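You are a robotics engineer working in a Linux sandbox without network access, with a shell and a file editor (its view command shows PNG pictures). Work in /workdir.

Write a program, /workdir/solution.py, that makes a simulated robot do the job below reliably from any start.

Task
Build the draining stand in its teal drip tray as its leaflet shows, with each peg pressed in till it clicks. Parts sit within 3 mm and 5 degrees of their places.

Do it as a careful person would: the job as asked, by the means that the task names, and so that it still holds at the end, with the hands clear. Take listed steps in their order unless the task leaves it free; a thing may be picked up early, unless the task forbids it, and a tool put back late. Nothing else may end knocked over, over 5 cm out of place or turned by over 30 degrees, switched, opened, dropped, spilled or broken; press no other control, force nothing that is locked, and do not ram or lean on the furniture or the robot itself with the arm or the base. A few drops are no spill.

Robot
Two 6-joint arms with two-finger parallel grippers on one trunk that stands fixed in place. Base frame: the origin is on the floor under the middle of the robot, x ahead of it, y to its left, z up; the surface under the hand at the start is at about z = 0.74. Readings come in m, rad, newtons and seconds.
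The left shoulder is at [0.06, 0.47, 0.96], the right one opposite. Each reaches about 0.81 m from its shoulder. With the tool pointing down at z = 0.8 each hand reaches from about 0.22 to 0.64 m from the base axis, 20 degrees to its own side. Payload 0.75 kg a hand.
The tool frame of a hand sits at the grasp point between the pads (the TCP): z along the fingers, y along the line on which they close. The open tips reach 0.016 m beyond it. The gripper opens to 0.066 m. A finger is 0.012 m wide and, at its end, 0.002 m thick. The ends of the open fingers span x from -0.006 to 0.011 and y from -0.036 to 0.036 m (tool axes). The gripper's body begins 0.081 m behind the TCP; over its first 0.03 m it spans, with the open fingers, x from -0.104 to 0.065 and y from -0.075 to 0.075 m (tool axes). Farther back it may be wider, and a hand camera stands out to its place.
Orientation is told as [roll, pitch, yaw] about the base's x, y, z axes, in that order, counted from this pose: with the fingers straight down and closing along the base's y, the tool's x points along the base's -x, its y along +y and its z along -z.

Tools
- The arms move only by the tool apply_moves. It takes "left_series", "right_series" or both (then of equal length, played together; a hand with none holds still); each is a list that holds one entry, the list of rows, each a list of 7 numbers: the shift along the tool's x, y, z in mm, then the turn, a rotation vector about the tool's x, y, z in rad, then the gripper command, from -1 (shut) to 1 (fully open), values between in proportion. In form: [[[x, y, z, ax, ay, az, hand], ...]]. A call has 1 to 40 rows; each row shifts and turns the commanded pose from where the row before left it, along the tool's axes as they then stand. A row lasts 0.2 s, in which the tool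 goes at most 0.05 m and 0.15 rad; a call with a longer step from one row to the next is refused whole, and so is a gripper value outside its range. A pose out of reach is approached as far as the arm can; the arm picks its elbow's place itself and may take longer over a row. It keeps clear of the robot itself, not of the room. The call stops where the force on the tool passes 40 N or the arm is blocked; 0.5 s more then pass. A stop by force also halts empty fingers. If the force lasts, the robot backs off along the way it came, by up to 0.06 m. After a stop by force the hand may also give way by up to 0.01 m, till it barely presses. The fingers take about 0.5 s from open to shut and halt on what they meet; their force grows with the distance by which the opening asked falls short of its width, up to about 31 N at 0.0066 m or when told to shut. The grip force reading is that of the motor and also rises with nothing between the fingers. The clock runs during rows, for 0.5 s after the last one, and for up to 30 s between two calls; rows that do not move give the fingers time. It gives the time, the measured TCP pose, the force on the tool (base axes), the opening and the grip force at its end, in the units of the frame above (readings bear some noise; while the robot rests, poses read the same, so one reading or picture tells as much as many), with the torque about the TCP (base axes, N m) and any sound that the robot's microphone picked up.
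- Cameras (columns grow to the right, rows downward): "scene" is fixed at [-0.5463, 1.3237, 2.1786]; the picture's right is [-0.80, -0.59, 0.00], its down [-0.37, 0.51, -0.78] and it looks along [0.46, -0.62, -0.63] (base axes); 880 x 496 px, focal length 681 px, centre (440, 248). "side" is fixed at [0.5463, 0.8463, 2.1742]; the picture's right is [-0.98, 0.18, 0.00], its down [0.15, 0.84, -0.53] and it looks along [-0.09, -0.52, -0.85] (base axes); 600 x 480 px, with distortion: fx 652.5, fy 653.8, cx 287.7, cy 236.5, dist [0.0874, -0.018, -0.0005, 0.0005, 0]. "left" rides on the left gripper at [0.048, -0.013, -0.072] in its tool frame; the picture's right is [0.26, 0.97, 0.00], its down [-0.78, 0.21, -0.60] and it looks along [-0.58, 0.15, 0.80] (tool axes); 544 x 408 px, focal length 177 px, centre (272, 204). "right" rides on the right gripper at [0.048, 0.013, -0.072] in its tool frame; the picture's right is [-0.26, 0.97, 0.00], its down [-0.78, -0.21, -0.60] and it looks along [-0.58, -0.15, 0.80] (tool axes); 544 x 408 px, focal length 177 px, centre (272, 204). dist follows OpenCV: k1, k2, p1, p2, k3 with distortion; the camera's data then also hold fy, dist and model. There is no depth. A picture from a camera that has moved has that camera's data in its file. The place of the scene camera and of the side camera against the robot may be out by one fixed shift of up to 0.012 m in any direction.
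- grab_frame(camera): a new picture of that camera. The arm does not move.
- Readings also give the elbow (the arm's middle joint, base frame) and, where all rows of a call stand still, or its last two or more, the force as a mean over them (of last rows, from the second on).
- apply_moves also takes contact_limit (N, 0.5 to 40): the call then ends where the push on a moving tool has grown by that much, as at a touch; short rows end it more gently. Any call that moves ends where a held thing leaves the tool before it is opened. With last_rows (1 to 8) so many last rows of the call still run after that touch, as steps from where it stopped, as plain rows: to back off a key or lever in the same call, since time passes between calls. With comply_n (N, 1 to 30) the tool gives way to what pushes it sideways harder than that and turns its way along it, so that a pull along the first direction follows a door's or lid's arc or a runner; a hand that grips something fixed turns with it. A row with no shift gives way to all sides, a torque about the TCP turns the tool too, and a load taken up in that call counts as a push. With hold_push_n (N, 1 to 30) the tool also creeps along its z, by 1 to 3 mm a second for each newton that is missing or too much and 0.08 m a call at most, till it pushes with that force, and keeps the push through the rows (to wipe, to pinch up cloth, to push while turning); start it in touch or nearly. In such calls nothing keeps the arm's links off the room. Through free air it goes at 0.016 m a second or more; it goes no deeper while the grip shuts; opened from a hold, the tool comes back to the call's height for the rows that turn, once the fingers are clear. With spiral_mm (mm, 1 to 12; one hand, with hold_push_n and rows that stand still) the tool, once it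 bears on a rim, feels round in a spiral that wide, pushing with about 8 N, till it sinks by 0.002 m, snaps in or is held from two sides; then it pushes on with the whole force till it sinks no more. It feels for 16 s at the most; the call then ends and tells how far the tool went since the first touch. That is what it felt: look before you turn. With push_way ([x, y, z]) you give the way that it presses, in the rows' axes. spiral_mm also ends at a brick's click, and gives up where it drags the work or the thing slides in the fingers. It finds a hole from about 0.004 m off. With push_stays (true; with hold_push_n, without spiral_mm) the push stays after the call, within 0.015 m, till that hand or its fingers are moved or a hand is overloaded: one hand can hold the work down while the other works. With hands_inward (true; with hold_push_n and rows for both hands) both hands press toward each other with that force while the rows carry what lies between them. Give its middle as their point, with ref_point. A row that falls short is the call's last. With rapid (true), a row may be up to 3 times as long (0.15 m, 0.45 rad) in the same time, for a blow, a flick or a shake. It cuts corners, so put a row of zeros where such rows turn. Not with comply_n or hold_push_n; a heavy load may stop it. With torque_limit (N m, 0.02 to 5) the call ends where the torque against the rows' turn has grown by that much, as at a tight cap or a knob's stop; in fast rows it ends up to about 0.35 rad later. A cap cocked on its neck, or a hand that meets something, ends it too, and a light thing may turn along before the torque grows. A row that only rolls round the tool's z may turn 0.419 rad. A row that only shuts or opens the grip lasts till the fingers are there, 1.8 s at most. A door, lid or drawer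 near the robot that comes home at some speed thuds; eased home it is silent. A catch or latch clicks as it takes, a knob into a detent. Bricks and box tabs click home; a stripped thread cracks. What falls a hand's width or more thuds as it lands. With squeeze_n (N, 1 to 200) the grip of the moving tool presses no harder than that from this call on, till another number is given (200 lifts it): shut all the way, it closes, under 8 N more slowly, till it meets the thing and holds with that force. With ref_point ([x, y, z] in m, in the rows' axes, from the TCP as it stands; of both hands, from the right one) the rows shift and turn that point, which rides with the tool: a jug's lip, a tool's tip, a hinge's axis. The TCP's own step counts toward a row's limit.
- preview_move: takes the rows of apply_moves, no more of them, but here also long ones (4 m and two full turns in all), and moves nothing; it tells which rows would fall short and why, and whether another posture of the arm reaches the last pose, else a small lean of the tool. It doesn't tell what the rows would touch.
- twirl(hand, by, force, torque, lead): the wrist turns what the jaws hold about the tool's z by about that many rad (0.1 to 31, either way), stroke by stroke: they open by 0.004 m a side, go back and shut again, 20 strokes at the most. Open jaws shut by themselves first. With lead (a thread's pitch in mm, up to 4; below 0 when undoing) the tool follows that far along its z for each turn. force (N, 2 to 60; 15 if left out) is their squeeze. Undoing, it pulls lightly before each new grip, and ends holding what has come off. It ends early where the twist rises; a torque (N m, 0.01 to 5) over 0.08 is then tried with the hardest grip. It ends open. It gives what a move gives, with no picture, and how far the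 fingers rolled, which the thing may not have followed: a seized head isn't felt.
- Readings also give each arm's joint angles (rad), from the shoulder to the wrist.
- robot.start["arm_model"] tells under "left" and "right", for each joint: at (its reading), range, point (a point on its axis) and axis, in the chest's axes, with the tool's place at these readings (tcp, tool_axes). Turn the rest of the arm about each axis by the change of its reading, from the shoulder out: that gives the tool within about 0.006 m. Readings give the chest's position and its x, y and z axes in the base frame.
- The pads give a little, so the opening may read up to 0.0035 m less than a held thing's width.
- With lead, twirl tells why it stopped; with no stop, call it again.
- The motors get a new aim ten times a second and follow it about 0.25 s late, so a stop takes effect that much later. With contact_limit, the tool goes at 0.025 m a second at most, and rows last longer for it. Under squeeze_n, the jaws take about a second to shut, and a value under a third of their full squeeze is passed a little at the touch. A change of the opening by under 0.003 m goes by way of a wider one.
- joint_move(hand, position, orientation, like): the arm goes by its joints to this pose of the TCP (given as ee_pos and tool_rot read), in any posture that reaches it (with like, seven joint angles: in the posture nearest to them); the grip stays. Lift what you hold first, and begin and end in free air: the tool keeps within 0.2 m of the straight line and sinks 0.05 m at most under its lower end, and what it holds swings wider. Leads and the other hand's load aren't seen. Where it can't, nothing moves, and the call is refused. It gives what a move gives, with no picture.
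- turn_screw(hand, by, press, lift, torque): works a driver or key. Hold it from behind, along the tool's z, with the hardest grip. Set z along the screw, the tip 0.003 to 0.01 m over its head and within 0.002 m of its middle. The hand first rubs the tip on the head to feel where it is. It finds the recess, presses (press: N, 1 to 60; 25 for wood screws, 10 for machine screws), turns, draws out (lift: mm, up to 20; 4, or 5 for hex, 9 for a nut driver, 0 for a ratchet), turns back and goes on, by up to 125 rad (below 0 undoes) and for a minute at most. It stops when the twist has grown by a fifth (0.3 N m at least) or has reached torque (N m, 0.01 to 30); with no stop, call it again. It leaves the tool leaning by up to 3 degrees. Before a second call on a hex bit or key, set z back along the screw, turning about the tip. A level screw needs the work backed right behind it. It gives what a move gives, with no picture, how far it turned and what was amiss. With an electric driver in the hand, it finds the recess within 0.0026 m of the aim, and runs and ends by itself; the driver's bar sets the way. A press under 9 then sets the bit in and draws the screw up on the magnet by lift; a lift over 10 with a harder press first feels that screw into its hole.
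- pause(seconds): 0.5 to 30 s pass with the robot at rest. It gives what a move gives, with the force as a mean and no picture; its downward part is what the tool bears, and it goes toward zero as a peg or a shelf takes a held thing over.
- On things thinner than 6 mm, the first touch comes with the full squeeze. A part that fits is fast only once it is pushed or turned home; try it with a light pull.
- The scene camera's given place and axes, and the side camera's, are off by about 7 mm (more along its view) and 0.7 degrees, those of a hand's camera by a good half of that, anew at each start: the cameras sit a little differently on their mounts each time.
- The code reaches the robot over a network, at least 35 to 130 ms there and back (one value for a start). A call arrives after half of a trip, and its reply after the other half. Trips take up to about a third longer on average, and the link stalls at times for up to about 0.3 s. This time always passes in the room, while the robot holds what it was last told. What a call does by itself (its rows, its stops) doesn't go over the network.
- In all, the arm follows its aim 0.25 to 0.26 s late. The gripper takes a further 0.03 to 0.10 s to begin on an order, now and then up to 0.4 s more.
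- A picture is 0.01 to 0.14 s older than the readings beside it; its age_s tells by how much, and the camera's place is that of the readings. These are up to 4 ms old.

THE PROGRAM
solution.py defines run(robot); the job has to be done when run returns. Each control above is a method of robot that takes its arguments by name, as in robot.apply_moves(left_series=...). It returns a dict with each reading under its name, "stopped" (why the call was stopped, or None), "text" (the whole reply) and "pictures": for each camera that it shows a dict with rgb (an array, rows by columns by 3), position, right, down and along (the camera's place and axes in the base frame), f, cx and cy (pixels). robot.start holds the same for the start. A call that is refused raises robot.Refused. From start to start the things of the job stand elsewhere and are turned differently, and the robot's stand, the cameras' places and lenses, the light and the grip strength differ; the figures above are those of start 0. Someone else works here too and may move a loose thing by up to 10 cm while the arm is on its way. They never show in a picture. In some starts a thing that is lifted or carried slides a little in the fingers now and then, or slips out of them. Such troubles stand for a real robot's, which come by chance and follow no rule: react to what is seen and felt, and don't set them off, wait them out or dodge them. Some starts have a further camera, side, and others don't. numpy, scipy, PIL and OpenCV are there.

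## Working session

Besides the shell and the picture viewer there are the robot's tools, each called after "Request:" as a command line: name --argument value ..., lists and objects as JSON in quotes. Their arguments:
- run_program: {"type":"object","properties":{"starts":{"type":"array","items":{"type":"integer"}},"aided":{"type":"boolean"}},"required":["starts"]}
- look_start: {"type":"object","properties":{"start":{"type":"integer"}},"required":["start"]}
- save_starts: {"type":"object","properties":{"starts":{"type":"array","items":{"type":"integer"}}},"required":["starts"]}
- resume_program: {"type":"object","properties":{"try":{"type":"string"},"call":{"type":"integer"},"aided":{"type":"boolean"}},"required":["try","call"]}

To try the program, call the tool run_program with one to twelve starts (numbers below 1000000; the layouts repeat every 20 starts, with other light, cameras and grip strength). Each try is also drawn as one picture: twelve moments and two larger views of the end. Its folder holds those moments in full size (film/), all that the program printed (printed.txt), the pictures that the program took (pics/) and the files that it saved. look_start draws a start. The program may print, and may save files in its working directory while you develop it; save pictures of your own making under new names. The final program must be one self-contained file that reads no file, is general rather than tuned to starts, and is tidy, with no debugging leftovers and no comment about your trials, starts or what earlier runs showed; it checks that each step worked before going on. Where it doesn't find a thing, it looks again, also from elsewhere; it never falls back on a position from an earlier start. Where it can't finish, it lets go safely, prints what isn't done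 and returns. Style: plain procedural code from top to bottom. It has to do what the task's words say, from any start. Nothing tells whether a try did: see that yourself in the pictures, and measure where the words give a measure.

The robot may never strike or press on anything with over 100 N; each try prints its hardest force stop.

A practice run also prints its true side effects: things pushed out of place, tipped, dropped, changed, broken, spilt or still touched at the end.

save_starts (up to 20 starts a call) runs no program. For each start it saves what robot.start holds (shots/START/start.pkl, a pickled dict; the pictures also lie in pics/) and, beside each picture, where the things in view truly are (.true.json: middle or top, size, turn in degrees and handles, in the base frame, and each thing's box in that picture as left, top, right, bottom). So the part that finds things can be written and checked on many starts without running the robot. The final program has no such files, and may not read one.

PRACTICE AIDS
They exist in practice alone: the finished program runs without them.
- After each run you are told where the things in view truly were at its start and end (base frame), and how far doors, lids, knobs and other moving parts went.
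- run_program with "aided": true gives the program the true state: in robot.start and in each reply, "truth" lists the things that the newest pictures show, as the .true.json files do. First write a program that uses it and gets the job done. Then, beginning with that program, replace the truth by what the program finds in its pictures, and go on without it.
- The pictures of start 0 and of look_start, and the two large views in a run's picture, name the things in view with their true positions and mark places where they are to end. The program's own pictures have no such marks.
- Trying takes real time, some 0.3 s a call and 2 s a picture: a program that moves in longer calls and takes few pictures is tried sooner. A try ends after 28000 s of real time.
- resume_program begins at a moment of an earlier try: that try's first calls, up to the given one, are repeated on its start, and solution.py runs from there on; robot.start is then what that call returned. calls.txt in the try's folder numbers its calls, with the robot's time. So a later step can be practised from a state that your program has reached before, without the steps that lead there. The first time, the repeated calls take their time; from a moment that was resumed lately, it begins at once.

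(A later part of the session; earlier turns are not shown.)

```bash
cd /workdir && cat src/p1_geometry.py src/p2_motion.py
```

```text
"""Builds the draining stand in its drip tray: bearers, plate rails, cup rail, long pegs, short pegs.

Both arms first measure their own errors on the tray's outline. Every part is then found by fitting
its edges in the hand cameras' pictures, looked at again before it is gripped and before it is set
down, and checked in its place afterwards. Lengths are in metres, poses are 4 x 4 matrices.
"""
from itertools import permutations

import cv2
import numpy as np
from scipy.spatial import cKDTree
from scipy.spatial.transform import Rotation

HANDS = ('left', 'right')
TABLE = 0.74
MAT = 0.008
WIDTH = 0.020
NOTCH = 0.021
TRAY_SIZE = np.array([0.290, 0.210, 0.014])
TRAY_CORNER = 0.012
TRAY_WALL = np.array([(-0.0003, 0.0135), (0.0, 0.0122), (-0.0022, 0.004)])
TRAY_FLOOR = 0.0045
FENCE_TOP = 0.0124
POCKET_HALF = np.array([0.0132, 0.0932, 0])
POCKETS = (-0.105, 0.105)
LANES = (-0.062, 0.0, 0.062)
HOLE_RADIUS = 0.0045
BARS = {
    'bearer': dict(length=0.180, height=0.028, notches=LANES, depth=0.0087, notched=1, holes=()),
    'plate rail': dict(length=0.266, height=0.026, notches=POCKETS, depth=0.007, notched=-1,
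                       holes=(-0.066, -0.022, 0.022, 0.066)),
    'cup rail': dict(length=0.266, height=0.026, notches=POCKETS, depth=0.007, notched=-1,
                     holes=(-0.050, 0.050)),
}
PEGS = {'long peg': 0.137, 'short peg': 0.087}
PEG_RADIUS = 0.0065
ROUNDING = 0.002
TENON = 0.012
TENON_RADIUS = 0.004
PEG_FOOT = TABLE + 0.010
WOOD = np.array([1, 0.755, 0.46])
DOWN = np.diag([-1.0, 1.0, -1.0])
UP = np.array([0.0, 0.0, 1.0])

ARMS = {}
WORLD = {}


# ---------------------------------------------------------------- poses (single or stacked)

def pose(position=(0, 0, 0), turn=np.eye(3)):
    T = np.zeros(np.broadcast_shapes(np.shape(position)[:-1], turn.shape[:-2]) + (4, 4))
    T[..., :3, :3], T[..., :3, 3], T[..., 3, 3] = turn, position, 1
    return T


def spin(axis, angles):
    """Rotations about the x, y or z axis (0, 1 or 2)."""
    i, j = (axis + 1) % 3, (axis + 2) % 3
    R = np.zeros(np.shape(angles) + (3, 3))
    R[..., axis, axis], R[..., i, i], R[..., j, j] = 1, np.cos(angles), np.cos(angles)
    R[..., j, i], R[..., i, j] = np.sin(angles), -np.sin(angles)
    return R


def rotation(vector):
    return Rotation.from_rotvec(vector).as_matrix()


def rotation_vector(R):
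    return Rotation.from_matrix(R).as_rotvec()


def inverse(T):
    back = np.swapaxes(T[..., :3, :3], -1, -2)
    return pose(-(back @ T[..., :3, 3:])[..., 0], back)


def difference(A, B):
    """Shift and turn that lead from A to B, in A's axes."""
    D = inverse(A) @ B
    return np.concatenate([D[..., :3, 3], rotation_vector(D[..., :3, :3])], -1)


def moved(T, step):
    step = np.array(step, float)
    return T @ pose(step[..., :3], rotation(step[..., 3:]))


def shifted(T, shift):
    return pose(shift) @ T


def carry(T, points):
    offset = T[..., :3, 3] if T.ndim == 2 else T[..., None, :3, 3]
    return np.asarray(points) @ np.swapaxes(T[..., :3, :3], -1, -2) + offset


def size(v):
    return np.linalg.norm(v, axis=-1)


def unit(v):
    return v / np.maximum(size(v), 1e-12)[..., None]


def heading(T):
    return np.arctan2(T[1, 0], T[0, 0])


def flat_pose(x, y, z, yaw):
    return pose((x, y, z), spin(2, yaw))


# ---------------------------------------------------------------- arms

JOINT_AXES = (2, 1, 1, 0, 1, 0)
TOOL_IN_WRIST = spin(1, np.pi / 2)
EASY_RANGE = np.array([(-1.5, 1.5), (-2.6, -0.2), (0.36, 2.5), (-2.2, 2.2), (0.3, 1.85), (-2.95, 2.95)])
NO_ERRORS = np.zeros(17)
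DEAD_BAND = (0.005, 0.0016, 0.0075, 0.003, 0.004, 0.006)
STIFFNESS = np.array([43, 265, 227, 10.4, 37, 10.4])


def new_arm(start, hand):
    """An arm's record. Its angles count from the arm stretched out ahead. 'errors' holds what the
    readings miss: the base's shift and turn, five joint offsets and the camera's shift and turn."""
    model, picture = start['arm_model'][hand], start['pictures'][hand]
    live = size(np.array(model['axis'])) > 0.5
    points = np.array(model['point'])[live]
    upper, fore, palm = size(np.diff([points[1], points[2], points[4], model['tcp']], axis=0))
    arm = dict(hand=hand, shoulder=points[1] + start['chest position'], lengths=(0, upper, fore, 0, 0, palm),
               errors=NO_ERRORS, grip=1.0, load=None, live=live, lens=lens_of(picture), gains=colour_gains(picture),
               mount=inverse(read_pose(start, hand)) @ camera_pose(picture),
               band=np.array(DEAD_BAND), doubt=np.tile(np.diag([0.005, 0.002]) ** 2, (6, 1, 1)))
    q = joints_for(arm, pose(np.add(model['tcp'], start['chest position']), np.array(model['tool_axes']).T))
    arm['signs'] = np.sign((np.array(model['axis'])[live] * chain(arm, q)[1]).sum(1))
    arm['zeros'] = q - arm['signs'] * np.array(model['at'])[live]
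    take_reading(arm, start)
    arm['aim'] = arm['q'] + lag(arm, arm['q'])[0]
    return arm


def read_pose(reply, hand):
    return pose(reply[hand + '_ee_pos'], Rotation.from_euler('xyz', reply[hand + '_tool_rot']).as_matrix() @ DOWN)


def camera_pose(picture):
    axes = np.array([picture[key] for key in ('right', 'down', 'along')]).T
    return pose(picture['position'], rotation(rotation_vector(axes)))


def lens_of(picture):
    return dict(shape=picture['rgb'].shape[:2], f=picture['f'], centre=np.array([picture['cx'], picture['cy']]) - 0.5)


def colour_gains(picture):
    """The gains that take a camera's colour cast off, going by the table's wood, the reddest thing in view."""
    colours = cv2.blur(picture['rgb'].astype(np.float32), (5, 5)).reshape(-1, 3) + 1
    colours = colours[colours.max(1) >= 0.5 * np.percentile(colours.max(1), 85)]
    shares = colours / colours[:, :1]
    wood = np.median(shares[shares[:, 2] <= np.percentile(shares[:, 2], 15)], axis=0)
    return np.clip(WOOD / wood, 0.7, 1.4).astype(np.float32)


def take_reading(arm, reply):
    """The joints' angles from the tool's pose, steadied by the coarser angles that are read directly."""
    hand = arm['hand']
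    q = joints_for(arm, read_pose(reply, hand), NO_ERRORS)
    counted = arm['signs'] * np.array(reply[hand + '_joint angles'])[arm['live']] + arm['zeros']
    weighted = jacobian(arm, q) * np.repeat([12.0, 2.0], 3)[:, None]
    q = q + np.linalg.solve(weighted.T @ weighted + np.eye(6), np.clip(counted - q, -0.01, 0.01))
    arm.update(q=q, opening=reply[hand + '_grip_width'], force=np.array(reply[hand + '_force']))


def chain(arm, q, errors=None):
    """The tool's pose at joint readings q, with each joint's axis and a point on it."""
    errors = arm['errors'] if errors is None else errors
    q = q + np.r_[0, errors[6:11]]
    R = np.broadcast_to(rotation(errors[3:6]), q.shape[:-1] + (3, 3))
    point = np.broadcast_to(arm['shoulder'] + errors[:3], q.shape[:-1] + (3,))
    axes, points = [], []
    for i, axis in enumerate(JOINT_AXES):
        axes.append(R[..., axis])
        points.append(point)
        R = R @ spin(axis, q[..., i])
        point = point + arm['lengths'][i] * R[..., 0]
    return pose(point, R @ TOOL_IN_WRIST), np.stack(axes, -2), np.stack(points, -2)


def tool_pose(arm, q=None, errors=None):
    return chain(arm, arm['q'] if q is None else q, errors)[0]


def jacobian(arm, q, point=(0, 0, 0)):
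    """How each joint shifts a point of the tool and turns the tool, in the base's axes."""
    tool, axes, pivots = chain(arm, q)
    return np.c_[np.cross(axes, carry(tool, point) - pivots), axes].T


def eye_in_tool(arm, errors=None):
    return moved(arm['mount'], (arm['errors'] if errors is None else errors)[11:])


def joints_for(arm, goal, errors=None):
    """The joint readings, elbow up and wrist bent, that put the tool at the goal if it is in reach."""
    errors = arm['errors'] if errors is None else errors
    _, upper, fore, _, _, palm = arm['lengths']
    goal = inverse(pose(arm['shoulder'] + errors[:3], rotation(errors[3:6]))) @ goal
    x, y, z = np.moveaxis(goal[..., :3, 3] - palm * goal[..., :3, 2], -1, 0)
    waist = np.arctan2(y, x)
    elbow = np.arccos(np.clip((x * x + y * y + z * z - upper ** 2 - fore ** 2) / (2 * upper * fore), -1, 1))
    shoulder = -np.arctan2(z, np.hypot(x, y)) - np.arctan2(fore * np.sin(elbow), upper + fore * np.cos(elbow))
    W = spin(1, -shoulder - elbow) @ spin(2, -waist) @ goal[..., :3, :3] @ TOOL_IN_WRIST.T
    wrist = (np.arctan2(W[..., 1, 0], -W[..., 2, 0]), np.arccos(np.clip(W[..., 0, 0], -1, 1)),
             np.arctan2(W[..., 0, 1], W[..., 0, 2]))
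    return np.stack([waist, shoulder, elbow, *wrist], -1) - np.r_[0, errors[6:11]]


def room(q):
    """How far the joints are from the ends of their easy range; below zero outside it."""
    return np.minimum(q - EASY_RANGE[:, 0], EASY_RANGE[:, 1] - q).min(-1)


# ---------------------------------------------------------------- keeping clear

def finger_points():
    """Points on the surface of the finger at +y, with its inner face at y = 0."""
    points = []
    for z, near, far, thick in FINGER_CUTS:
        across = np.linspace(near, far, 2 + int((far - near) / 0.011))
        points += [(x, thick, z) for x in across] + [(x, y, z) for x in (near, far) for y in (0, thick / 2)]
    return np.c_[points, np.zeros(len(points))]


FINGER_CUTS = np.array([(16, -4, 9, 3), (8, -6, 11, 5), (0, -8, 12, 10), (-10, -11, 14.5, 14.5),
                        (-20, -16, 16, 20), (-30, -19, 19, 23), (-40, -23, 23, 26.5), (-50, -26, 28, 27),
                        (-60, -22, 22, 30), (-70, -21, 21, 30)]) / 1000
FINGER = finger_points()
FINGER_BALLS = np.array([(2.5, 2, 10, 9), (1, 6, -5, 14), (0, 11, -25, 21), (0, 14, -50, 28)]) / 1000
PALM = np.array([(x, y, -85, 20) for x in (-22, 9) for y in range(-63, 64, 21)]
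                + [(47, y, -82, 21) for y in (-13, 13)]
                + [(x, y, -107, 25) for x in (-50, -72, -94) for y in (-14, 14)]
                + [(0, 0, z, 45) for z in (-125, -160, -200)]) / 1000
WIDEST = 0.066
AMPLE = 0.04


def hand_balls(opening, finger=FINGER):
    """The hand as balls (x, y, z, radius) in its own axes."""
    finger = finger + (0, opening / 2, 0, 0)
    return np.vstack([finger, finger * (1, -1, 1, 1), PALM])


def load_balls(kind, hold):
    """A held part as balls along its length."""
    low, high = SHAPES[kind]['bounds']
    axis = np.eye(3)[np.argmax(high - low)]
    radius = PEG_RADIUS if kind in PEGS else 0.016
    line = (low + high) / 2 + np.linspace(-1, 1, 17)[:, None] * axis * ((high - low).max() / 2 - radius / 2)
    return np.c_[carry(hold, line), np.full(len(line), radius)]


def arm_balls(arm, q, balls):
    """Centres and radii of the given balls of the hand and of balls along the arm."""
    tool, _, pivots = chain(arm, q)
    share = np.linspace(0.2, 1, 5)[:, None]
    links = [pivots[..., i:i + 1, :] * (1 - share) + pivots[..., i + 1:i + 2, :] * share for i in (1, 2)]
    return np.concatenate([carry(tool, balls[:, :3]), *links], -2), np.r_[balls[:, 3], np.full(10, 0.05)]


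def ball_gaps(centres, radii, other_centres, other_radii):
    squares = ((centres ** 2).sum(-1)[..., :, None] + (other_centres ** 2).sum(-1)[..., None, :]
               - 2 * centres @ np.swapaxes(other_centres, -1, -2))
    return (np.sqrt(np.maximum(squares, 0)) - radii[:, None] - other_radii).min((-1, -2))


def box_gaps(thing, points):
    points, gaps = carry(inverse(thing['pose']), points), np.inf
    for low, high in SHAPES[thing['kind']]['solids']:
        beyond = np.abs(points - (low + high) / 2) - (high - low) / 2
        gaps = np.minimum(gaps, size(np.maximum(beyond, 0)) + np.minimum(beyond.max(-1), 0))
    return gaps


def corners(thing):
    low, high = SHAPES[thing['kind']]['bounds']
    return carry(thing['pose'], np.where(np.indices((2, 2, 2)).reshape(3, -1).T, high, low))


def room_gaps(tools, balls, things):
    """For each pose of the tool, the least distance of its balls from the table and the things."""
    centres, radii = carry(tools, balls[:, :3]), balls[:, 3]
    low, high = (centres - radii[:, None]).min(1), (centres + radii[:, None]).max(1)
    gaps = np.minimum((centres[..., 2] - radii - MAT * (radii > 0.018)).min(1) - TABLE, AMPLE)
    for thing in things:
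        box = corners(thing)
        near = ((low < box.max(0) + AMPLE) & (high > box.min(0) - AMPLE)).all(1)
        if near.any():
            gaps[near] = np.minimum(gaps[near], (box_gaps(thing, centres[near]) - radii).min(1))
    return gaps


def partner(arm):
    return ARMS[HANDS[1 - HANDS.index(arm['hand'])]]


def things_but(*excepted):
    return [thing for thing in WORLD['things'] if not any(thing is other for other in excepted)]


def clearance(arm, q):
    """For each posture, the least distance of the arm and its load from all else."""
    load = [load_balls(arm['load']['kind'], arm['hold'])] if arm['load'] else []
    gaps = room_gaps(tool_pose(arm, q), np.vstack([hand_balls(arm['opening']), *load]), things_but(arm['load']))
    other = partner(arm)
    own = arm_balls(arm, q, np.vstack([hand_balls(arm['opening'], FINGER_BALLS), *load]))
    between = ball_gaps(*own, *arm_balls(other, other['q'], hand_balls(other['opening'], FINGER_BALLS)))
    behind_elbow = 0.11 + (arm['lengths'][1] * np.cos(q[:, 1]) + 0.06 * np.sin(q[:, 1])) * np.abs(np.sin(q[:, 0]))
    return np.min([gaps, between, behind_elbow], 0)


def joint_line(start, goal):
    return np.linspace(start, goal, 2 + int(np.abs(goal - start).max() / 0.025))


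def find_route(arm, goal):
    """The shortest of many routes by the joints that keeps clear, as its corners; or None."""
    start, chance = arm['q'], WORLD['chance']
    ends = np.array([start, goal])
    end_gaps, end_places = clearance(arm, ends), tool_pose(arm, ends)[:, :3, 3]
    if end_gaps[1] < -0.004:
        return None
    raised = [ends - (0, rise, -rise * bend, 0, 0, 0) for rise in (0.1, 0.2, 0.35, 0.5) for bend in (0.0, 0.7)]
    routes = [[]] + [[via[0]] for via in raised] + [[via[1]] for via in raised] + raised
    for count in (1, 2):
        shares = np.sort(chance.uniform(0, 1, (120, count, 1)), axis=1)
        routes += list(start + shares * (goal - start) + chance.normal(
            (0, -0.3, 0.2, 0, 0, 0), (0.2, 0.2, 0.3, 0.3, 0.3, 0.5), (120, count, 6)))
    routes = [np.array([start, *vias, goal]) for vias in routes if all(room(via) > -0.02 for via in vias)]
    for route in sorted(routes, key=lambda r: size(np.diff(r, axis=0) * (1, 1, 0.7, 0.3, 0.3, 0.2)).sum()):
        path = np.vstack([joint_line(a, b) for a, b in zip(route, route[1:])])
        away = size(tool_pose(arm, path)[:, None, :3, 3] - end_places)
        needed = np.minimum((end_gaps - 0.004 + 0.15 * away).min(1), 0.028)
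        if all((clearance(arm, path[part]) > needed[part]).all() for part in (slice(2, None, 5), slice(None))):
            return route
    return None


# ---------------------------------------------------------------- moving

class Trouble(Exception):
    """A step did not work and has to be begun anew."""


RISE = 0.05
STRIDE = 0.003
SCATTER = np.array([0.0012, 0.0025, 0.005, 0.003, 0.004, 0.003])


def lag(arm, q):
    """The joints' sag under the arm's weight, and the half width of their friction's dead band."""
    _, upper, fore, _, _, palm = arm['lengths']
    tool = tool_pose(arm, q)
    upper, fore = upper * np.cos(q[..., 1]), fore * np.cos(q[..., 1] + q[..., 2])
    palm = palm * (tool[..., 0, 2] * np.cos(q[..., 0]) + tool[..., 1, 2] * np.sin(q[..., 0]))
    sag, band = np.zeros(q.shape), np.zeros(q.shape) + arm['band']
    sag[..., 1], sag[..., 2] = -0.055 * upper - 0.028 * fore - 0.020 * palm, -0.035 * fore
    band[..., 1] += 0.03 * (upper + 0.6 * fore + 0.3 * palm)
    return sag, band


def listen(reply):
    WORLD['click'] |= any(sound in reply.get('heard', '') for sound in ('snap', 'click'))
    return reply


def send(arm, steps):
    """Plays steps of the tool (shifts and turns) and takes the readings."""
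    rows = np.c_[steps * (1000, 1000, 1000, 1, 1, 1), np.full(len(steps), arm['grip'])]
    reply = listen(WORLD['robot'].apply_moves(**{arm['hand'] + '_series': [rows.tolist()]}))
    for each in ARMS.values():
        take_reading(each, reply)
        if each['load']:
            each['load']['pose'] = tool_pose(each) @ each['hold']
    hindrance = reply['stopped'] or next((key for key in reply if 'out of reach' in key), None)
    if hindrance:
        arm['aim'] = arm['q'].copy()
        arm['doubt'][:, 0, 0] += 0.008 ** 2
        raise Trouble('the %s arm was stopped: %s' % (arm['hand'], hindrance))


def lose(part):
    WORLD['things'] = things_but(part)
    WORLD['lost'].append(part)
    part.pop('slot', None)
    part.pop('sunk', None)


def feel_loads():
    for arm in ARMS.values():
        if arm['load'] and arm['opening'] < arm['width'] - 0.007:
            part, arm['load'] = arm['load'], None
            lose(part)
            raise Trouble('the %s has slipped out of the fingers' % part['kind'])


def play(arm, aims):
    """Sends the motors through a series of aims, one to a row."""
    poses = tool_pose(arm, np.vstack([arm['aim'], aims]), NO_ERRORS)
    steps = difference(poses[:-1], poses[1:])
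    parts = np.ceil(np.maximum(size(steps[:, :3]) / 0.049, size(steps[:, 3:]) / 0.149) + 1e-9).astype(int)
    steps = np.repeat(steps / parts[:, None], parts, axis=0)
    for first in range(0, len(steps), 40):
        send(arm, steps[first:first + 40])
    arm['aim'] = aims[-1].copy()
    feel_loads()


def follow(arm, path, pace):
    """Leads the arm along a path of postures with its aim ahead by the dead band, and ends with the aim in the
    band's middle, where the joints do not creep. pace is the longest step. Tells which way each joint went last."""
    steps = difference(tool_pose(arm, path[:-1]), tool_pose(arm, path[1:]))
    gone = np.r_[0, np.cumsum(np.maximum(size(steps[:, :3]), 0.3 * size(steps[:, 3:])) + 1e-9)]
    count = 2 + int(np.ceil(gone[-1] / pace))
    ease = np.cumsum(np.minimum(np.minimum(np.arange(count) + 1, count - np.arange(count)), 3))
    shares = np.r_[0, ease / ease[-1], 1, 1, 1]
    stations = np.array([np.interp(shares * gone[-1], gone, joint) for joint in path.T]).T
    ways, turned_at = [np.zeros(6)], path[0]
    for i, station in enumerate(stations[:-1]):
        ahead = stations[min(i + 2, count)] - turned_at
        ways.append(np.where(np.abs(ahead) > SCATTER / 2, np.sign(ahead), ways[-1]))
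        turned_at = np.where((station - turned_at) * ways[-1] > 0, station, turned_at)
    sag, band = lag(arm, stations)
    play(arm, stations + sag + band * (ways[1:] + ways[:1]))
    return ways[-1]


def move(arm, path, pace):
    """Follows a path through free air, and learns each joint's sag and dead band from how far it missed."""
    ways = follow(arm, path, pace)
    far = np.abs(path - path[0]).max()
    for joint in np.flatnonzero(ways):
        doubt = arm['doubt'][joint] + np.diag([0.0004 + min(0.01 * far, 0.004), min(0.002 * far, 0.0005)]) ** 2
        effect = np.array([1, ways[joint]])
        gain = doubt @ effect / (effect @ doubt @ effect + SCATTER[joint] ** 2)
        sag, band = gain * (path[-1, joint] - arm['q'][joint])
        arm['aim'][joint] -= sag
        arm['band'][joint] += band
        arm['doubt'][joint] = doubt - np.outer(gain, effect @ doubt)


def travel(arm, goal):
    route = find_route(arm, goal)
    if route is None:
        raise Trouble('the %s arm has no clear route' % arm['hand'])
    for corner in route[1:]:
        move(arm, joint_line(arm['q'], corner), 0.03 if arm['load'] else 0.04)


def straight(arm, goal):
    """The postures on the tool's straight way to the goal."""
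    start = tool_pose(arm)
    way = difference(start, goal)
    path = joints_for(arm, moved(start, np.linspace(0, 1, 2 + int(size(way) / 0.012))[:, None] * way))
    if room(path).min() < min(-0.1, room(path[0]) - 0.02) or np.abs(np.diff(path, axis=0)).max() > 0.3:
        raise Trouble('the way is beyond the %s arm' % arm['hand'])
    return path


def glide(arm, goal, pace=0.008):
    move(arm, straight(arm, goal), pace)


def set_grip(arm, opening):
    arm['grip'] = float(np.clip(2 * opening / WIDEST - 1, -1, 1))
    send(arm, np.zeros((4, 6)))


def bearing(arm):
    """The upward force on the tool, without the share that comes with the elbow's friction."""
    return arm['force'][2] - 0.15 * arm['force'][:2] @ (np.cos(arm['q'][0]), np.sin(arm['q'][0]))


def steering(J):
    """The wrist's steps that shift a point along x and y and turn it about the upright."""
    return np.vstack([np.zeros((3, 3)), np.linalg.inv(J[(0, 1, 5), 3:])])


def lower(arm, goal, point, swing):
    """Lowers a point of the tool toward its goal till it bears on something, and tells how high it then stands.
    The wrist steers and wiggles it: by swing[0] and swing[1] along the goal's x and y, by swing[2] about the upright."""
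    rows = np.arange(1, 15 if any(swing) else 7)[:, None]
    fade = np.minimum(np.minimum(rows, len(rows) - rows) / 2, 1)
    aim, shortfall = None, -0.001
    for _ in range(30):
        now, J = tool_pose(arm) @ point, jacobian(arm, arm['q'], point[:3, 3])
        way = np.kron(np.eye(2), now[:3, :3]) @ difference(now, goal)
        if shortfall > 0.004 and bearing(arm) > 2 or shortfall > 0.008 or way[2] > 0.004:
            break
        wrist, down, band = steering(J), np.linalg.solve(J, (0, 0, -STRIDE, 0, 0, 0)), lag(arm, arm['q'])[1]
        if aim is None:
            aim = arm['aim'] + band * np.clip(down / 0.002, -1, 1) * (np.arange(6) < 3)
        step = down + 0.6 * wrist @ np.clip(way[[0, 1, 5]], (-0.003, -0.003, -0.02), (0.003, 0.003, 0.02))
        phases = 2 * np.pi * (rows / (7.0, 5.3, 9.1) + WORLD['chance'].uniform(size=3))
        swings = np.sin(phases) * fade * swing @ (wrist @ spin(2, heading(goal))).T
        lead = band * np.clip(np.gradient(swings, axis=0) / 0.003, -1, 1) * (rows < len(rows))
        play(arm, aim + step * np.minimum(rows / (len(rows) - 2), 1) + swings + lead)
        aim = arm['aim']
        shortfall = max(0, 0.8 * shortfall + STRIDE - (now - tool_pose(arm) @ point)[2, 3])
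    return -way[2]


def press(arm, point, spot, hardest):
    """Pushes a point of the tool down harder and harder till a click is heard, while the wrist steers it over a spot.
    What does not give way is pushed only lightly. Tells how high above the spot the point has ended."""
    posture, start, steered = arm['q'].copy(), carry(tool_pose(arm), point), np.zeros(6)
    J = jacobian(arm, posture, point)
    sag, band = lag(arm, posture)
    per_newton = -J[2] / STIFFNESS * (1, 1, 1, 0.5, 0.5, 0.5)
    for force in range(7, hardest + 1, 3):
        now = carry(tool_pose(arm), point)
        note('  press', force, (now - spot) * 1000, 'F', bearing(arm), WORLD['click'])
        height = (now - spot)[2]
        if WORLD['click'] or size((now - spot)[:2]) > 0.012 or height < -0.005 or force > 13 and height > IN_HOLE:
            break
        steered += 0.6 * steering(J)[:, :2] @ np.clip((spot - now)[:2], -0.003, 0.003)
        sunk = np.linalg.solve(J, (0, 0, (now - start)[2], 0, 0, 0))
        aim = posture + sunk + sag + band * (np.arange(6) == 1) + force * per_newton + steered
        play(arm, np.vstack([(arm['aim'] + aim) / 2, np.tile(aim, (3, 1))]))
    height = (carry(tool_pose(arm), point) - spot)[2]
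    ease_off(arm)
    return height


def ease_off(arm):
    play(arm, np.tile(arm['q'] + lag(arm, arm['q'])[0], (3, 1)))


def back_off(arm):
    """Takes the hand out of close quarters by the clearest of a few straight ways."""
    tool, ways = tool_pose(arm), []
    inward = unit((arm['shoulder'] - tool[:3, 3]) * (1, 1, 0))
    for way in (UP, -tool[:3, 2], unit(UP - tool[:3, 2]), unit(2 * UP + inward), inward):
        path = joints_for(arm, shifted(tool, np.linspace(0, RISE, 11)[:, None] * way))
        if room(path).min() > min(-0.1, room(path[0]) - 0.02) and np.abs(np.diff(path, axis=0)).max() < 0.3:
            gaps = clearance(arm, path)
            ways.append((gaps.mean() + 4 * gaps[1:].min() + 0.004 * (way is UP), path))
    if ways and clearance(arm, arm['q'][None])[0] < 0.015:
        move(arm, max(ways, key=lambda way: way[0])[1], 0.008)
```

```bash
cd /workdir && cat src/p3_vision.py src/p4_finding.py
```

```text
# ---------------------------------------------------------------- shapes

def segment(a, b, spacing=0.005):
    """Points along an edge, each with the edge's direction."""
    a, b = np.array(a, float), np.array(b, float)
    count = max(2, int(size(b - a) / spacing))
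    along = (np.arange(count) + 1.0) / (count + 1.0)
    return np.c_[a + along[:, None] * (b - a), np.tile(unit(b - a), (count, 1))]


def arc(centre, radius, angles):
    c, s, zero = np.cos(angles), np.sin(angles), np.zeros(len(angles))
    return np.c_[centre + radius * np.c_[c, s, zero], -s, c, zero]


def bar_shape(length, height, notches, depth, notched, holes):
    """Edges and solid boxes of a bar: x along it, z up, origin in its middle."""
    top, floor, side = notched * height / 2, notched * (height / 2 - depth), WIDTH / 2
    cuts = [-length / 2] + [n + s * NOTCH / 2 for n in notches for s in (-1, 1)] + [length / 2]
    profile, boxes = [(-length / 2, -top)], [((-length / 2, -side, -top), (length / 2, side, floor))]
    for i, (a, b) in enumerate(zip(cuts, cuts[1:])):
        profile += [(a, floor if i % 2 else top), (b, floor if i % 2 else top)]
        if i % 2 == 0:
            boxes.append(((a, -side, -top), (b, side, top)))
    profile.append((length / 2, -top))
    edges = []
    for (x0, z0), (x1, z1) in zip(profile, profile[1:] + profile[:1]):
        edges += [segment((x0, y, z0), (x1, y, z1)) for y in (-side, side)]
        edges.append(segment((x0, -side, z0), (x0, side, z0), 0.003))
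    rims = [arc((x, 0, height / 2), HOLE_RADIUS, np.arange(12) * np.pi / 6) for x in holes]
    return dict(edges=np.vstack(edges), rims=np.vstack(rims) if rims else np.zeros((0, 6)),
                boxes=np.sort(np.array(boxes), axis=1))


def tray_shape():
    """The tray's outline, counter-clockwise, with the origin in the middle of its underside."""
    x, y = TRAY_SIZE[:2] / 2
    r = TRAY_CORNER
    edges = [segment((x, r - y, 0), (x, y - r, 0)), segment((x - r, y, 0), (r - x, y, 0)),
             segment((-x, y - r, 0), (-x, r - y, 0)), segment((r - x, -y, 0), (x - r, -y, 0))]
    boxes = [((-x, -y, 0), (x, y, TRAY_FLOOR))]
    for side in (-1, 1):
        boxes += [((side * x, -y, 0), (side * (x - 0.005), y, TRAY_SIZE[2])),
                  ((-x, side * y, 0), (x, side * (y - 0.005), TRAY_SIZE[2]))]
        boxes += [((pocket + side * 0.011, -0.09, 0), (pocket + side * 0.014, 0.09, FENCE_TOP)) for pocket in POCKETS]
    boxes = np.sort(np.array(boxes), axis=1)
    return dict(edges=np.vstack(edges), boxes=boxes, solids=boxes)


def peg_shape(length):
    """A peg stands along z with the origin at its tip."""
    r = PEG_RADIUS * 0.9
    return dict(boxes=np.array([((-r, -r, TENON), (r, r, length)), ((-r / 2, -r / 2, 0), (r / 2, r / 2, TENON))]))


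def with_bounds(shape):
    low, high = shape['boxes'][:, 0].min(0), shape['boxes'][:, 1].max(0)
    return {'solids': [(low, high)], **shape, 'bounds': (low, high), 'radius': size(high - low) / 2}


SHAPES = {kind: with_bounds(shape) for kind, shape in {
    'tray': tray_shape(),
    'leaflet': dict(boxes=np.array([((0, -0.215, -0.02), (0.15, 0.215, 0.305))])),
    'holder': dict(boxes=np.array([((-0.122, -0.048, 0), (0.122, 0.048, 0.028))])),
    'platform': dict(boxes=np.array([((-0.3, -0.6, 0), (0.17, 0.6, 0.095))])),
    'unseen back': dict(boxes=np.array([((0, -0.25, 0), (0.2, 0.3, 0.28))])),
    'unseen side': dict(boxes=np.array([((0.25, -0.5, 0), (0.7, -0.2, 0.15))])),
    **{kind: bar_shape(**sizes) for kind, sizes in BARS.items()},
    **{kind: peg_shape(length) for kind, length in PEGS.items()}}.items()}
PLAIN, TEAL_EDGE, DARK_TO_LIGHT, PEG_END = range(4)


def hidden(thing, eye, points, shrink=0.0):
    """Which points the thing's boxes hide from the eye."""
    back = inverse(thing['pose'])
    start = carry(back, eye)
    rays = (carry(back, points) - start)[:, None]
    rays = np.where(np.abs(rays) < 1e-9, 1e-9, rays)
    boxes = SHAPES[thing['kind']]['boxes']
    a, b = (boxes[:, 0] + shrink - start) / rays, (boxes[:, 1] - shrink - start) / rays
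    enter, leave = np.minimum(a, b).max(2), np.maximum(a, b).min(2)
    return ((enter < leave) & (enter < 1) & (leave > 0)).any(1)


def middle(thing):
    return carry(thing['pose'], np.mean(SHAPES[thing['kind']]['bounds'], 0))


def in_between(other, eye, thing):
    """Whether the other thing may hide some of the thing from the eye."""
    rays = [middle(each) - eye for each in (other, thing)]
    spans = [SHAPES[each['kind']]['radius'] / size(ray) for each, ray in zip((other, thing), rays)]
    return max(spans) > 0.7 or size(unit(rays[0]) - unit(rays[1])) < 1.2 * sum(spans)


def flanks(radius, low, high, eye, spacing):
    grazed = np.arctan2(eye[1], eye[0]) + np.arccos(min(radius / size(eye[:2]), 1)) * np.array([1, -1])
    return np.vstack([segment((x, y, low), (x, y, high), spacing) for x, y in arc((0, 0, 0), radius, grazed)[:, :2]])


def round_end(radius, level, way, eye):
    """The outline of a rod's rounded end, which lies at this level and points up (way 1) or down (way -1)."""
    angles = np.arange(-7.5, 8) * np.pi / 8
    edge = arc((0, 0, level - way * ROUNDING), radius - ROUNDING, np.arctan2(eye[1], eye[0]) + angles)
    outward, toward = np.cross(edge[:, 3:], UP), unit(eye - edge[:, :3]) * (1, 1, way)
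    slant = np.arctan(-(outward * toward).sum(1) / toward[:, 2])
    shown = np.where(slant > 0, np.abs(np.cos(angles)) + np.abs(toward[:, 2]) > 0.7, toward[:, 2] > 0.6)
    slant = np.where(slant > 0, slant, np.pi / 4)[:, None]
    edge[:, :3] += ROUNDING * (np.cos(slant) * outward + np.sin(slant) * way * UP)
    return edge[shown]


def clear_of(radius, low, high, edges, eye):
    """The edges that the eye sees neither behind nor before a rod between two levels."""
    rays = edges[:, :3] - eye
    shares = (np.linspace(low, high, 7)[:, None] - eye[2]) / rays[:, 2]
    return edges[size(eye[:2] + shares[..., None] * rays[:, :2]).min(0) > radius + 0.0005]


def peg_outline(length, eye):
    """The silhouette of a peg as seen from the eye, given in the peg's axes, and its edges' sorts."""
    shaft = np.vstack([flanks(PEG_RADIUS, TENON, length - ROUNDING, eye, 0.005), round_end(PEG_RADIUS, length, 1, eye)])
    tenon = np.vstack([flanks(TENON_RADIUS, 0, TENON, eye, 0.004), round_end(TENON_RADIUS, 0, -1, eye)])
    end = np.vstack([clear_of(PEG_RADIUS, TENON + 0.001, 2 * TENON, tenon, eye),
                     clear_of(TENON_RADIUS, 0.001, TENON, round_end(PEG_RADIUS, TENON, -1, eye), eye)])
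    return np.vstack([shaft, end]), np.repeat([PLAIN, PEG_END], [len(shaft), len(end)])


def tray_outline(eye):
    """The tray's silhouette and the upper edges of those sides of the fences that face a near eye."""
    rim = SHAPES['tray']['edges'].copy()
    outward = np.cross(rim[:, 3:], UP)
    distance = ((rim[:, :3] - eye) * outward).sum(1)
    wall = TRAY_WALL[((distance[:, None] + TRAY_WALL[:, 0]) / (eye[2] - TRAY_WALL[:, 1])).argmax(1)]
    rim[:, :3] += outward * wall[:, :1] + UP * wall[:, 1:]
    fences = [np.zeros((0, 6))]
    for pocket in POCKETS:
        for step in np.array([(1, 0, 0), (-1, 0, 0), (0, 1, 0), (0, -1, 0)]):
            ridge = (pocket, 0, FENCE_TOP) + step * POCKET_HALF
            aside = (eye - ridge) @ step
            facing = step * (1 if aside > 0.15 * eye[2] else -1)
            along = np.cross(facing, UP) * (POCKET_HALF - 0.004)
            fences.append(segment(ridge + 0.0011 * facing - along, ridge + 0.0011 * facing + along))
    fences = np.vstack(fences)
    fences = fences[size(fences[:, :3] - eye) < 0.3]
    return np.vstack([rim, fences]), np.r_[np.full(len(rim), TEAL_EDGE), np.full(len(fences), DARK_TO_LIGHT)]


def outline(thing, eye):
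    """The thing's edges as seen from the eye: points with directions in its own axes, and their sorts."""
    kind, shape = thing['kind'], SHAPES[thing['kind']]
    local = carry(inverse(thing['pose']), eye)
    if kind == 'tray':
        return tray_outline(local)
    if kind in PEGS:
        edges, sorts = peg_outline(PEGS[kind], local)
        shown = edges[:, 2] > (0.02 if thing.get('sunk') else -1)
        return edges[shown], sorts[shown]
    edges = np.vstack([shape['edges'], shape['rims']])
    sorts = np.r_[np.full(len(shape['edges']), PLAIN), np.full(len(shape['rims']), DARK_TO_LIGHT)]
    shown = ~hidden(thing, eye, carry(thing['pose'], edges[:, :3]), shrink=0.00005)
    return edges[shown], sorts[shown]


# ---------------------------------------------------------------- pictures

def finger_mask(arm, margin):
    """Where the hand's own fingers may be in its camera's picture, with a margin of some pixels."""
    mask = np.zeros(arm['lens']['shape'], np.uint8)
    opening = arm['width'] if arm['load'] else arm['opening']
    for finger in np.split(hand_balls(opening)[:2 * len(FINGER), :3], 2):
        pixels = project(dict(arm['lens'], pose=eye_in_tool(arm)), finger)
        hull = cv2.convexHull(pixels[pixels[:, 0] > -5e3].astype(np.int32))
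        cv2.polylines(cv2.fillConvexPoly(mask, hull, 1), [hull], True, 1, 2 * margin)
    mask[-24:] = 1
    return mask > 0


def make_view(picture, arm=None):
    """A picture made ready for measuring, with a mask of what the dark robot leaves free."""
    image = cv2.GaussianBlur(picture['rgb'].astype(np.float32), (0, 0), 0.7) * (arm['gains'] if arm else 1)
    image /= np.percentile(image.max(2), 85)
    red, green, blue = np.moveaxis(cv2.GaussianBlur(image, (0, 0), 1.0), 2, 0)
    bright = np.maximum(np.maximum(red, green), blue)
    view = dict(lens_of(picture), image=image, pose=camera_pose(picture))
    dark = bright < 0.16
    if arm is not None:
        fingers, tint = finger_mask(arm, 2), blue / (red + 0.001)
        tint /= np.median(tint[fingers & (bright <= np.median(bright[fingers]))])
        grey = (tint > 0.9) & (tint < 1.4) & (green < 1.15 * red)
        dark |= finger_mask(arm, 12) & grey & (bright < 0.4)
        dark |= fingers & (tint > 0.7) & (bright < np.where(grey, 0.6, 0.35))
    dark = cv2.morphologyEx(dark.astype(np.uint8), cv2.MORPH_OPEN, np.ones((5, 5), np.uint8))
    _, patches, stats, _ = cv2.connectedComponentsWithStats(dark)
    robot = (dark > 0) & (stats[:, cv2.CC_STAT_AREA] > 600)[patches]
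    free = cv2.distanceTransform(np.pad(~robot, 1).astype(np.uint8), cv2.DIST_L2, 3)[1:-1, 1:-1]
    teal = ((np.minimum(green, 1.15 * blue) - red) / (green + red + 0.05) > 0.22).astype(np.float32)
    view.update(free=free, teal=teal)
    if arm is not None:
        view['arm'] = arm
        view['q'] = joints_for(arm, view['pose'] @ inverse(arm['mount']), NO_ERRORS)
        place_view(view)
    return view


def place_view(view):
    view['pose'] = tool_pose(view['arm'], view['q']) @ eye_in_tool(view['arm'])


def project(view, points):
    """Pixels of points; those behind the camera land outside the picture."""
    local = carry(inverse(view['pose']), points)
    depth = local[..., 2:]
    return np.where(depth > 0.01, local[..., :2] / np.maximum(depth, 0.01) * view['f'] + view['centre'], -1e4)


def sample(image, pixels):
    grid = np.ascontiguousarray(pixels, np.float32)
    grid = grid.reshape(len(grid), -1, 2)
    values = cv2.remap(image, grid, None, cv2.INTER_LINEAR, borderMode=cv2.BORDER_CONSTANT)
    return values.reshape(pixels.shape[:-1] + image.shape[2:])


# ---------------------------------------------------------------- fitting edges

def edge_pixels(thing, view, edges):
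    """Where edge points lie in the picture, and the edges' normals there."""
    pixels = project(view, carry(thing['pose'], edges[:, :3]))
    along = unit(project(view, carry(thing['pose'], edges[:, :3] + 1e-4 * edges[:, 3:])) - pixels)
    return pixels, along[:, ::-1] * (-1, 1)


def edge_marks(thing, view, others):
    """The edge points that this view should show clearly, and their sorts."""
    eye = view['pose'][:3, 3]
    edges, sorts = outline(thing, eye)
    points = carry(thing['pose'], edges[:, :3])
    pixels, normals = edge_pixels(thing, view, edges)
    keep = (sample(view['free'], pixels) > 4) & (size(points - eye) < 0.6)
    for other in others:
        if keep.any() and in_between(other, eye, thing):
            keep[keep] = ~hidden(other, eye, points[keep], shrink=-0.001)
    edges, sorts, pixels, normals = (a[keep] for a in (edges, sorts, pixels, normals))
    i, j = cKDTree(pixels).query_pairs(5.5, output_type='ndarray').T
    crowded = ((np.abs(((pixels[i] - pixels[j]) * normals[i]).sum(1)) < 2.5)
               & (size(np.cross(edges[i, :3] - edges[j, :3], edges[i, 3:])) > 0.003)
               & (np.abs((normals[i] * normals[j]).sum(1)) > 0.8))
    keep = ~np.isin(np.arange(len(edges)), np.r_[i[crowded], j[crowded]]) | (sorts != PLAIN)
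    return edges[keep], sorts[keep]


def find_edges(view, sorts, pixels, normals, reach):
    """For each mark, how far along its normal the picture's edge lies, and how sharp that edge is."""
    step = 0.5 if reach < 10 else 1.0
    offsets = np.arange(-reach - 2 * step, reach + 2.5 * step, step)
    line = pixels[:, None] + offsets[:, None] * normals[:, None]
    aside = 1.3 * normals[:, None, ::-1] * (-1, 1) * (sorts != DARK_TO_LIGHT)[:, None, None]
    colours = sum(sample(view['image'], line + k * aside) for k in (-1, 0, 1)) / 3
    slope = (colours[:, 2:] - colours[:, :-2]) / (2 * step)
    sharp = np.linalg.norm(slope, axis=2) / np.sqrt(3)
    sharp[sorts == TEAL_EDGE] = (slope @ (1, -0.5, -0.5))[sorts == TEAL_EDGE]
    sharp[sorts == DARK_TO_LIGHT] = slope.mean(2)[sorts == DARK_TO_LIGHT]
    before, middle, after = sharp[:, :-2], sharp[:, 1:-1], sharp[:, 2:]
    offsets = offsets[2:-2]
    peaks = (middle >= before) & (middle > after) & (sample(view['free'], line[:, 2:-2]) > 3)
    rim = sorts == TEAL_EDGE
    if rim.any():
        inside = sample(view['teal'], line[rim, 2:-2] - 2.5 * normals[rim, None])
        beyond = sample(view['image'], line[rim, 2:-2] + 2.5 * normals[rim, None])
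        peaks[rim] &= (inside > 0.5) & (beyond[..., 0] > 0.35) & (beyond[..., 0] > 1.1 * beyond[..., 1])
    end = sorts == PEG_END
    if end.any():
        peaks[end] &= sample(view['image'], line[end, 2:-2] - 1.5 * normals[end, None])[..., 0] > 0.25
    merit = np.where(peaks, np.sqrt(np.maximum(middle, 0)), 0) * np.exp(-0.5 * (offsets / reach) ** 2)
    best = np.arange(len(pixels)), merit.argmax(1)
    bend = np.minimum(before[best] + after[best] - 2 * middle[best], -1e-9)
    found = offsets[best[1]] + step * np.clip(0.5 * (before[best] - after[best]) / bend, -1, 1)
    return found, np.where(peaks[best], middle[best], 0)


def spread_about(frame, spread):
    """A spread of shifts and turns about a frame in a thing, as a matrix in the thing's own axes."""
    matrix = np.kron(np.eye(2), frame[:3, :3])
    matrix[:3, 3:] = np.cross(frame[:3, 3], frame[:3, :3].T).T
    return matrix * spread


def measure_edges(thing, view, others, reach, frame):
    """For each mark: how a step of the frame moves it across its edge, how far off it is, and its weight."""
    edges, sorts = edge_marks(thing, view, others)
    if len(edges) == 0:
        return np.zeros((0, 8))
    pixels, normals = edge_pixels(thing, view, edges)
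    found, sharp = find_edges(view, sorts, pixels, normals, reach)
    points, relative = carry(inverse(frame) @ thing['pose'], edges[:, :3]), inverse(view['pose']) @ frame
    local = carry(relative, points)
    pull = np.c_[normals, -(normals * local[:, :2]).sum(1) / local[:, 2]] * view['f'] / local[:, 2:] @ relative[:3, :3]
    weights = np.clip((sharp - np.where(sorts == TEAL_EDGE, 0.02, 0.006)) / 0.025, 0, 1)
    weights *= (sorts != DARK_TO_LIGHT) | (reach < 8)
    return np.c_[pull, np.cross(points, pull), found, weights]


def fit(thing, views, spread, reaches=(5, 3, 2, 2), others=(), riders=()):
    """Moves a copy of the thing, and of the riders with it, till the edges meet the pictures'. spread is how far
    it may be off. The copy also tells the share of edges met, their number and the pose's information."""
    prior, group = thing['pose'], [thing, *riders]
    others = [other for other in others if not any(other is member for member in group)]
    spread = np.diag(spread) if np.ndim(spread) == 1 else spread
    stiffness = np.linalg.inv(spread @ spread.T)
    thing = dict(thing, met=0.0, marks=0, information=np.zeros((6, 6)))
    for reach in reaches:
        copies = [dict(member, pose=thing['pose'] @ inverse(prior) @ member['pose']) for member in group]
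        marks = [measure_edges(copy, view, others + copies[:i] + copies[i + 1:], reach, thing['pose'])
                 for view in views for i, copy in enumerate(copies)]
        marks = np.vstack([np.zeros((0, 8)), *marks])
        if len(marks) == 0:
            return dict(thing, met=0.0, marks=0)
        rows, misses, weights = marks[:, :6], marks[:, 6], marks[:, 7]
        scale = 4.0 * min(1.0, 40 * np.sqrt(len(views)) / max(weights.sum(), 1.0))
        drift, step = difference(prior, thing['pose']), np.zeros(6)
        for width in np.geomspace(reach, max(0.5, reach / 6), 5):
            trust = scale * weights / (1 + ((misses - rows @ step) / width) ** 2) ** 2
            information = rows.T @ (rows * trust[:, None])
            step = np.linalg.solve(information + stiffness, rows.T @ (trust * misses) - stiffness @ drift)
        left = misses - rows @ step
        thing.update(pose=moved(thing['pose'], step), information=information, marks=len(left),
                     met=float(np.mean((np.abs(left) < 0.9) * np.minimum(2 * weights, 1))))
    return thing

# ---------------------------------------------------------------- the tray and the arms' errors

def plan_pixels(view, corner, size, cell, height):
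    """Pixels of the cells of a level grid; its rows run along y and its columns along x."""
    x, y = np.meshgrid(corner[0] + cell * np.arange(size[0]), corner[1] + cell * np.arange(size[1]))
    return project(view, np.dstack([x, y, np.full(x.shape, height)]))


def spot_tray(views):
    """The tray, roughly, as the rectangle that best covers what is teal on the table; or None."""
    corner, size, cell = np.array([0.05, -0.55]), (200, 275), 0.004
    votes = np.zeros(size[::-1], np.float32)
    for view in views:
        pixels = plan_pixels(view, corner, size, cell, TABLE + 0.009)
        red, green, _ = np.moveaxis(sample(view['image'], pixels), 2, 0)
        bare = (red > 0.3) & (red > 0.75 * green)
        votes += (sample(view['teal'], pixels) - 0.7 * bare) * (sample(view['free'], pixels) > 2)
    x, y = np.meshgrid(*[cell * np.arange(-46, 47)] * 2)
    best = (0.0, None)
    for yaw in np.radians(np.arange(-90, 90, 2)):
        u, v = x * np.cos(yaw) + y * np.sin(yaw), y * np.cos(yaw) - x * np.sin(yaw)
        cover = (np.abs(u) < TRAY_SIZE[0] / 2) & (np.abs(v) < TRAY_SIZE[1] / 2)
        score = cv2.filter2D(votes, -1, (cover / cover.sum()).astype(np.float32), borderType=cv2.BORDER_CONSTANT)
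        _, top, _, at = cv2.minMaxLoc(score)
        if top > best[0]:
            best = (top, flat_pose(*(corner + cell * np.array(at)), TABLE, yaw))
    return dict(kind='tray', pose=best[1]) if best[0] > 0.1 else None


def sight_tray(view, guess):
    """The tray's pose before one camera, whatever the arm's errors, with a matrix that whitens its error."""
    loose = (0.04, 0.04, 0.02, 0.08, 0.08, 0.15)
    reaches = (25, 16, 10, 6, 3, 2, 2)
    found = fit(guess, [view], loose, reaches)
    if found['met'] < 0.6:
        spotted = spot_tray([view])
        if spotted is not None:
            found = max(found, fit(spotted, [view], loose, reaches), key=lambda tray: tray['met'])
    if found['met'] < 0.4 or found['marks'] < 50:
        return None
    if found['pose'][:2, 0] @ guess['pose'][:2, 0] < 0:
        half_turn = np.diag([-1.0, -1, 1, -1, -1, 1])
        found.update(pose=found['pose'] @ pose(turn=spin(2, np.pi)),
                     information=half_turn @ found['information'] @ half_turn)
    spread = np.linalg.inv(found['information'] + np.diag(np.array(loose) ** -2.0))
    spread += np.diag(np.array([0.0004] * 3 + [0.0012] * 3) ** 2)
    return dict(view=view, relative=inverse(view['pose']) @ found['pose'], pose=found['pose'],
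                whiten=np.linalg.inv(np.linalg.cholesky(spread)))


ERROR_SPREAD = np.array([0.003] * 3 + [0.01, 0.01, 0.03] + [0.02, 0.02, 0.07, 0.05, 0.07]
                        + [0.006] * 3 + [0.005] * 3)


def error_effect(arm, q, errors, point):
    """The camera's pose, and how each of the arm's errors shifts and turns what it sees at a point."""
    tool, axes, pivots = chain(arm, q, errors)
    eye = tool @ eye_in_tool(arm, errors)
    turns = np.vstack([np.zeros((3, 3)), np.eye(3), axes[1:], np.zeros((3, 3)), eye[:3, :3].T])
    pivots = np.vstack([np.tile(arm['shoulder'], (6, 1)), pivots[1:], np.tile(eye[:3, 3], (6, 1))])
    shifts = np.cross(turns, point - pivots)
    shifts[:3], shifts[11:14] = np.eye(3), eye[:3, :3].T
    return eye, np.c_[shifts, turns].T


def solve_errors(sightings, moved_at):
    """Both arms' errors from their sightings of the tray, which may have been moved before one of them."""
    errors = np.zeros((2, 17))
    trays = np.array([(*s['pose'][:2, 3], heading(s['pose'])) for s in (sightings[0], sightings[-1])])
    stiffness = np.r_[np.tile(ERROR_SPREAD, 2), np.full(6, 10.0)] ** -2.0
    for width in (100, 30, 10, 5, 3, 3, 3):
        normal, pull, misses = np.diag(stiffness), -stiffness * np.r_[errors.ravel(), np.zeros(6)], []
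        for i, sighting in enumerate(sightings):
            view, side, spell = sighting['view'], HANDS.index(sighting['view']['arm']['hand']), int(i >= moved_at)
            tray = flat_pose(*trays[spell, :2], TABLE, trays[spell, 2])
            eye, effect = error_effect(view['arm'], view['q'], errors[side], tray[:3, 3])
            rows = np.zeros((6, 40))
            rows[:, 17 * side:17 * side + 17] = effect
            rows[:, 34 + 3 * spell:37 + 3 * spell] = -np.eye(6)[:, (0, 1, 5)]
            rows = sighting['whiten'] @ np.kron(np.eye(2), tray[:3, :3].T) @ rows
            miss = sighting['whiten'] @ difference(eye @ sighting['relative'], tray)
            misses.append(np.linalg.norm(miss))
            weight = 1 / (1 + (misses[-1] / width) ** 2)
            normal, pull = normal + weight * rows.T @ rows, pull + weight * rows.T @ miss
        step = np.linalg.solve(normal, pull)
        errors, trays = errors + step[:34].reshape(2, 17), trays + step[34:].reshape(2, 3)
    misses = np.array(misses)
    return dict(errors=errors, tray=flat_pose(*trays[1, :2], TABLE, trays[1, 2]), misses=misses, moved_at=moved_at,
                cost=9 * np.log1p((misses / 3) ** 2).sum() + ((errors / ERROR_SPREAD) ** 2).sum())
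```

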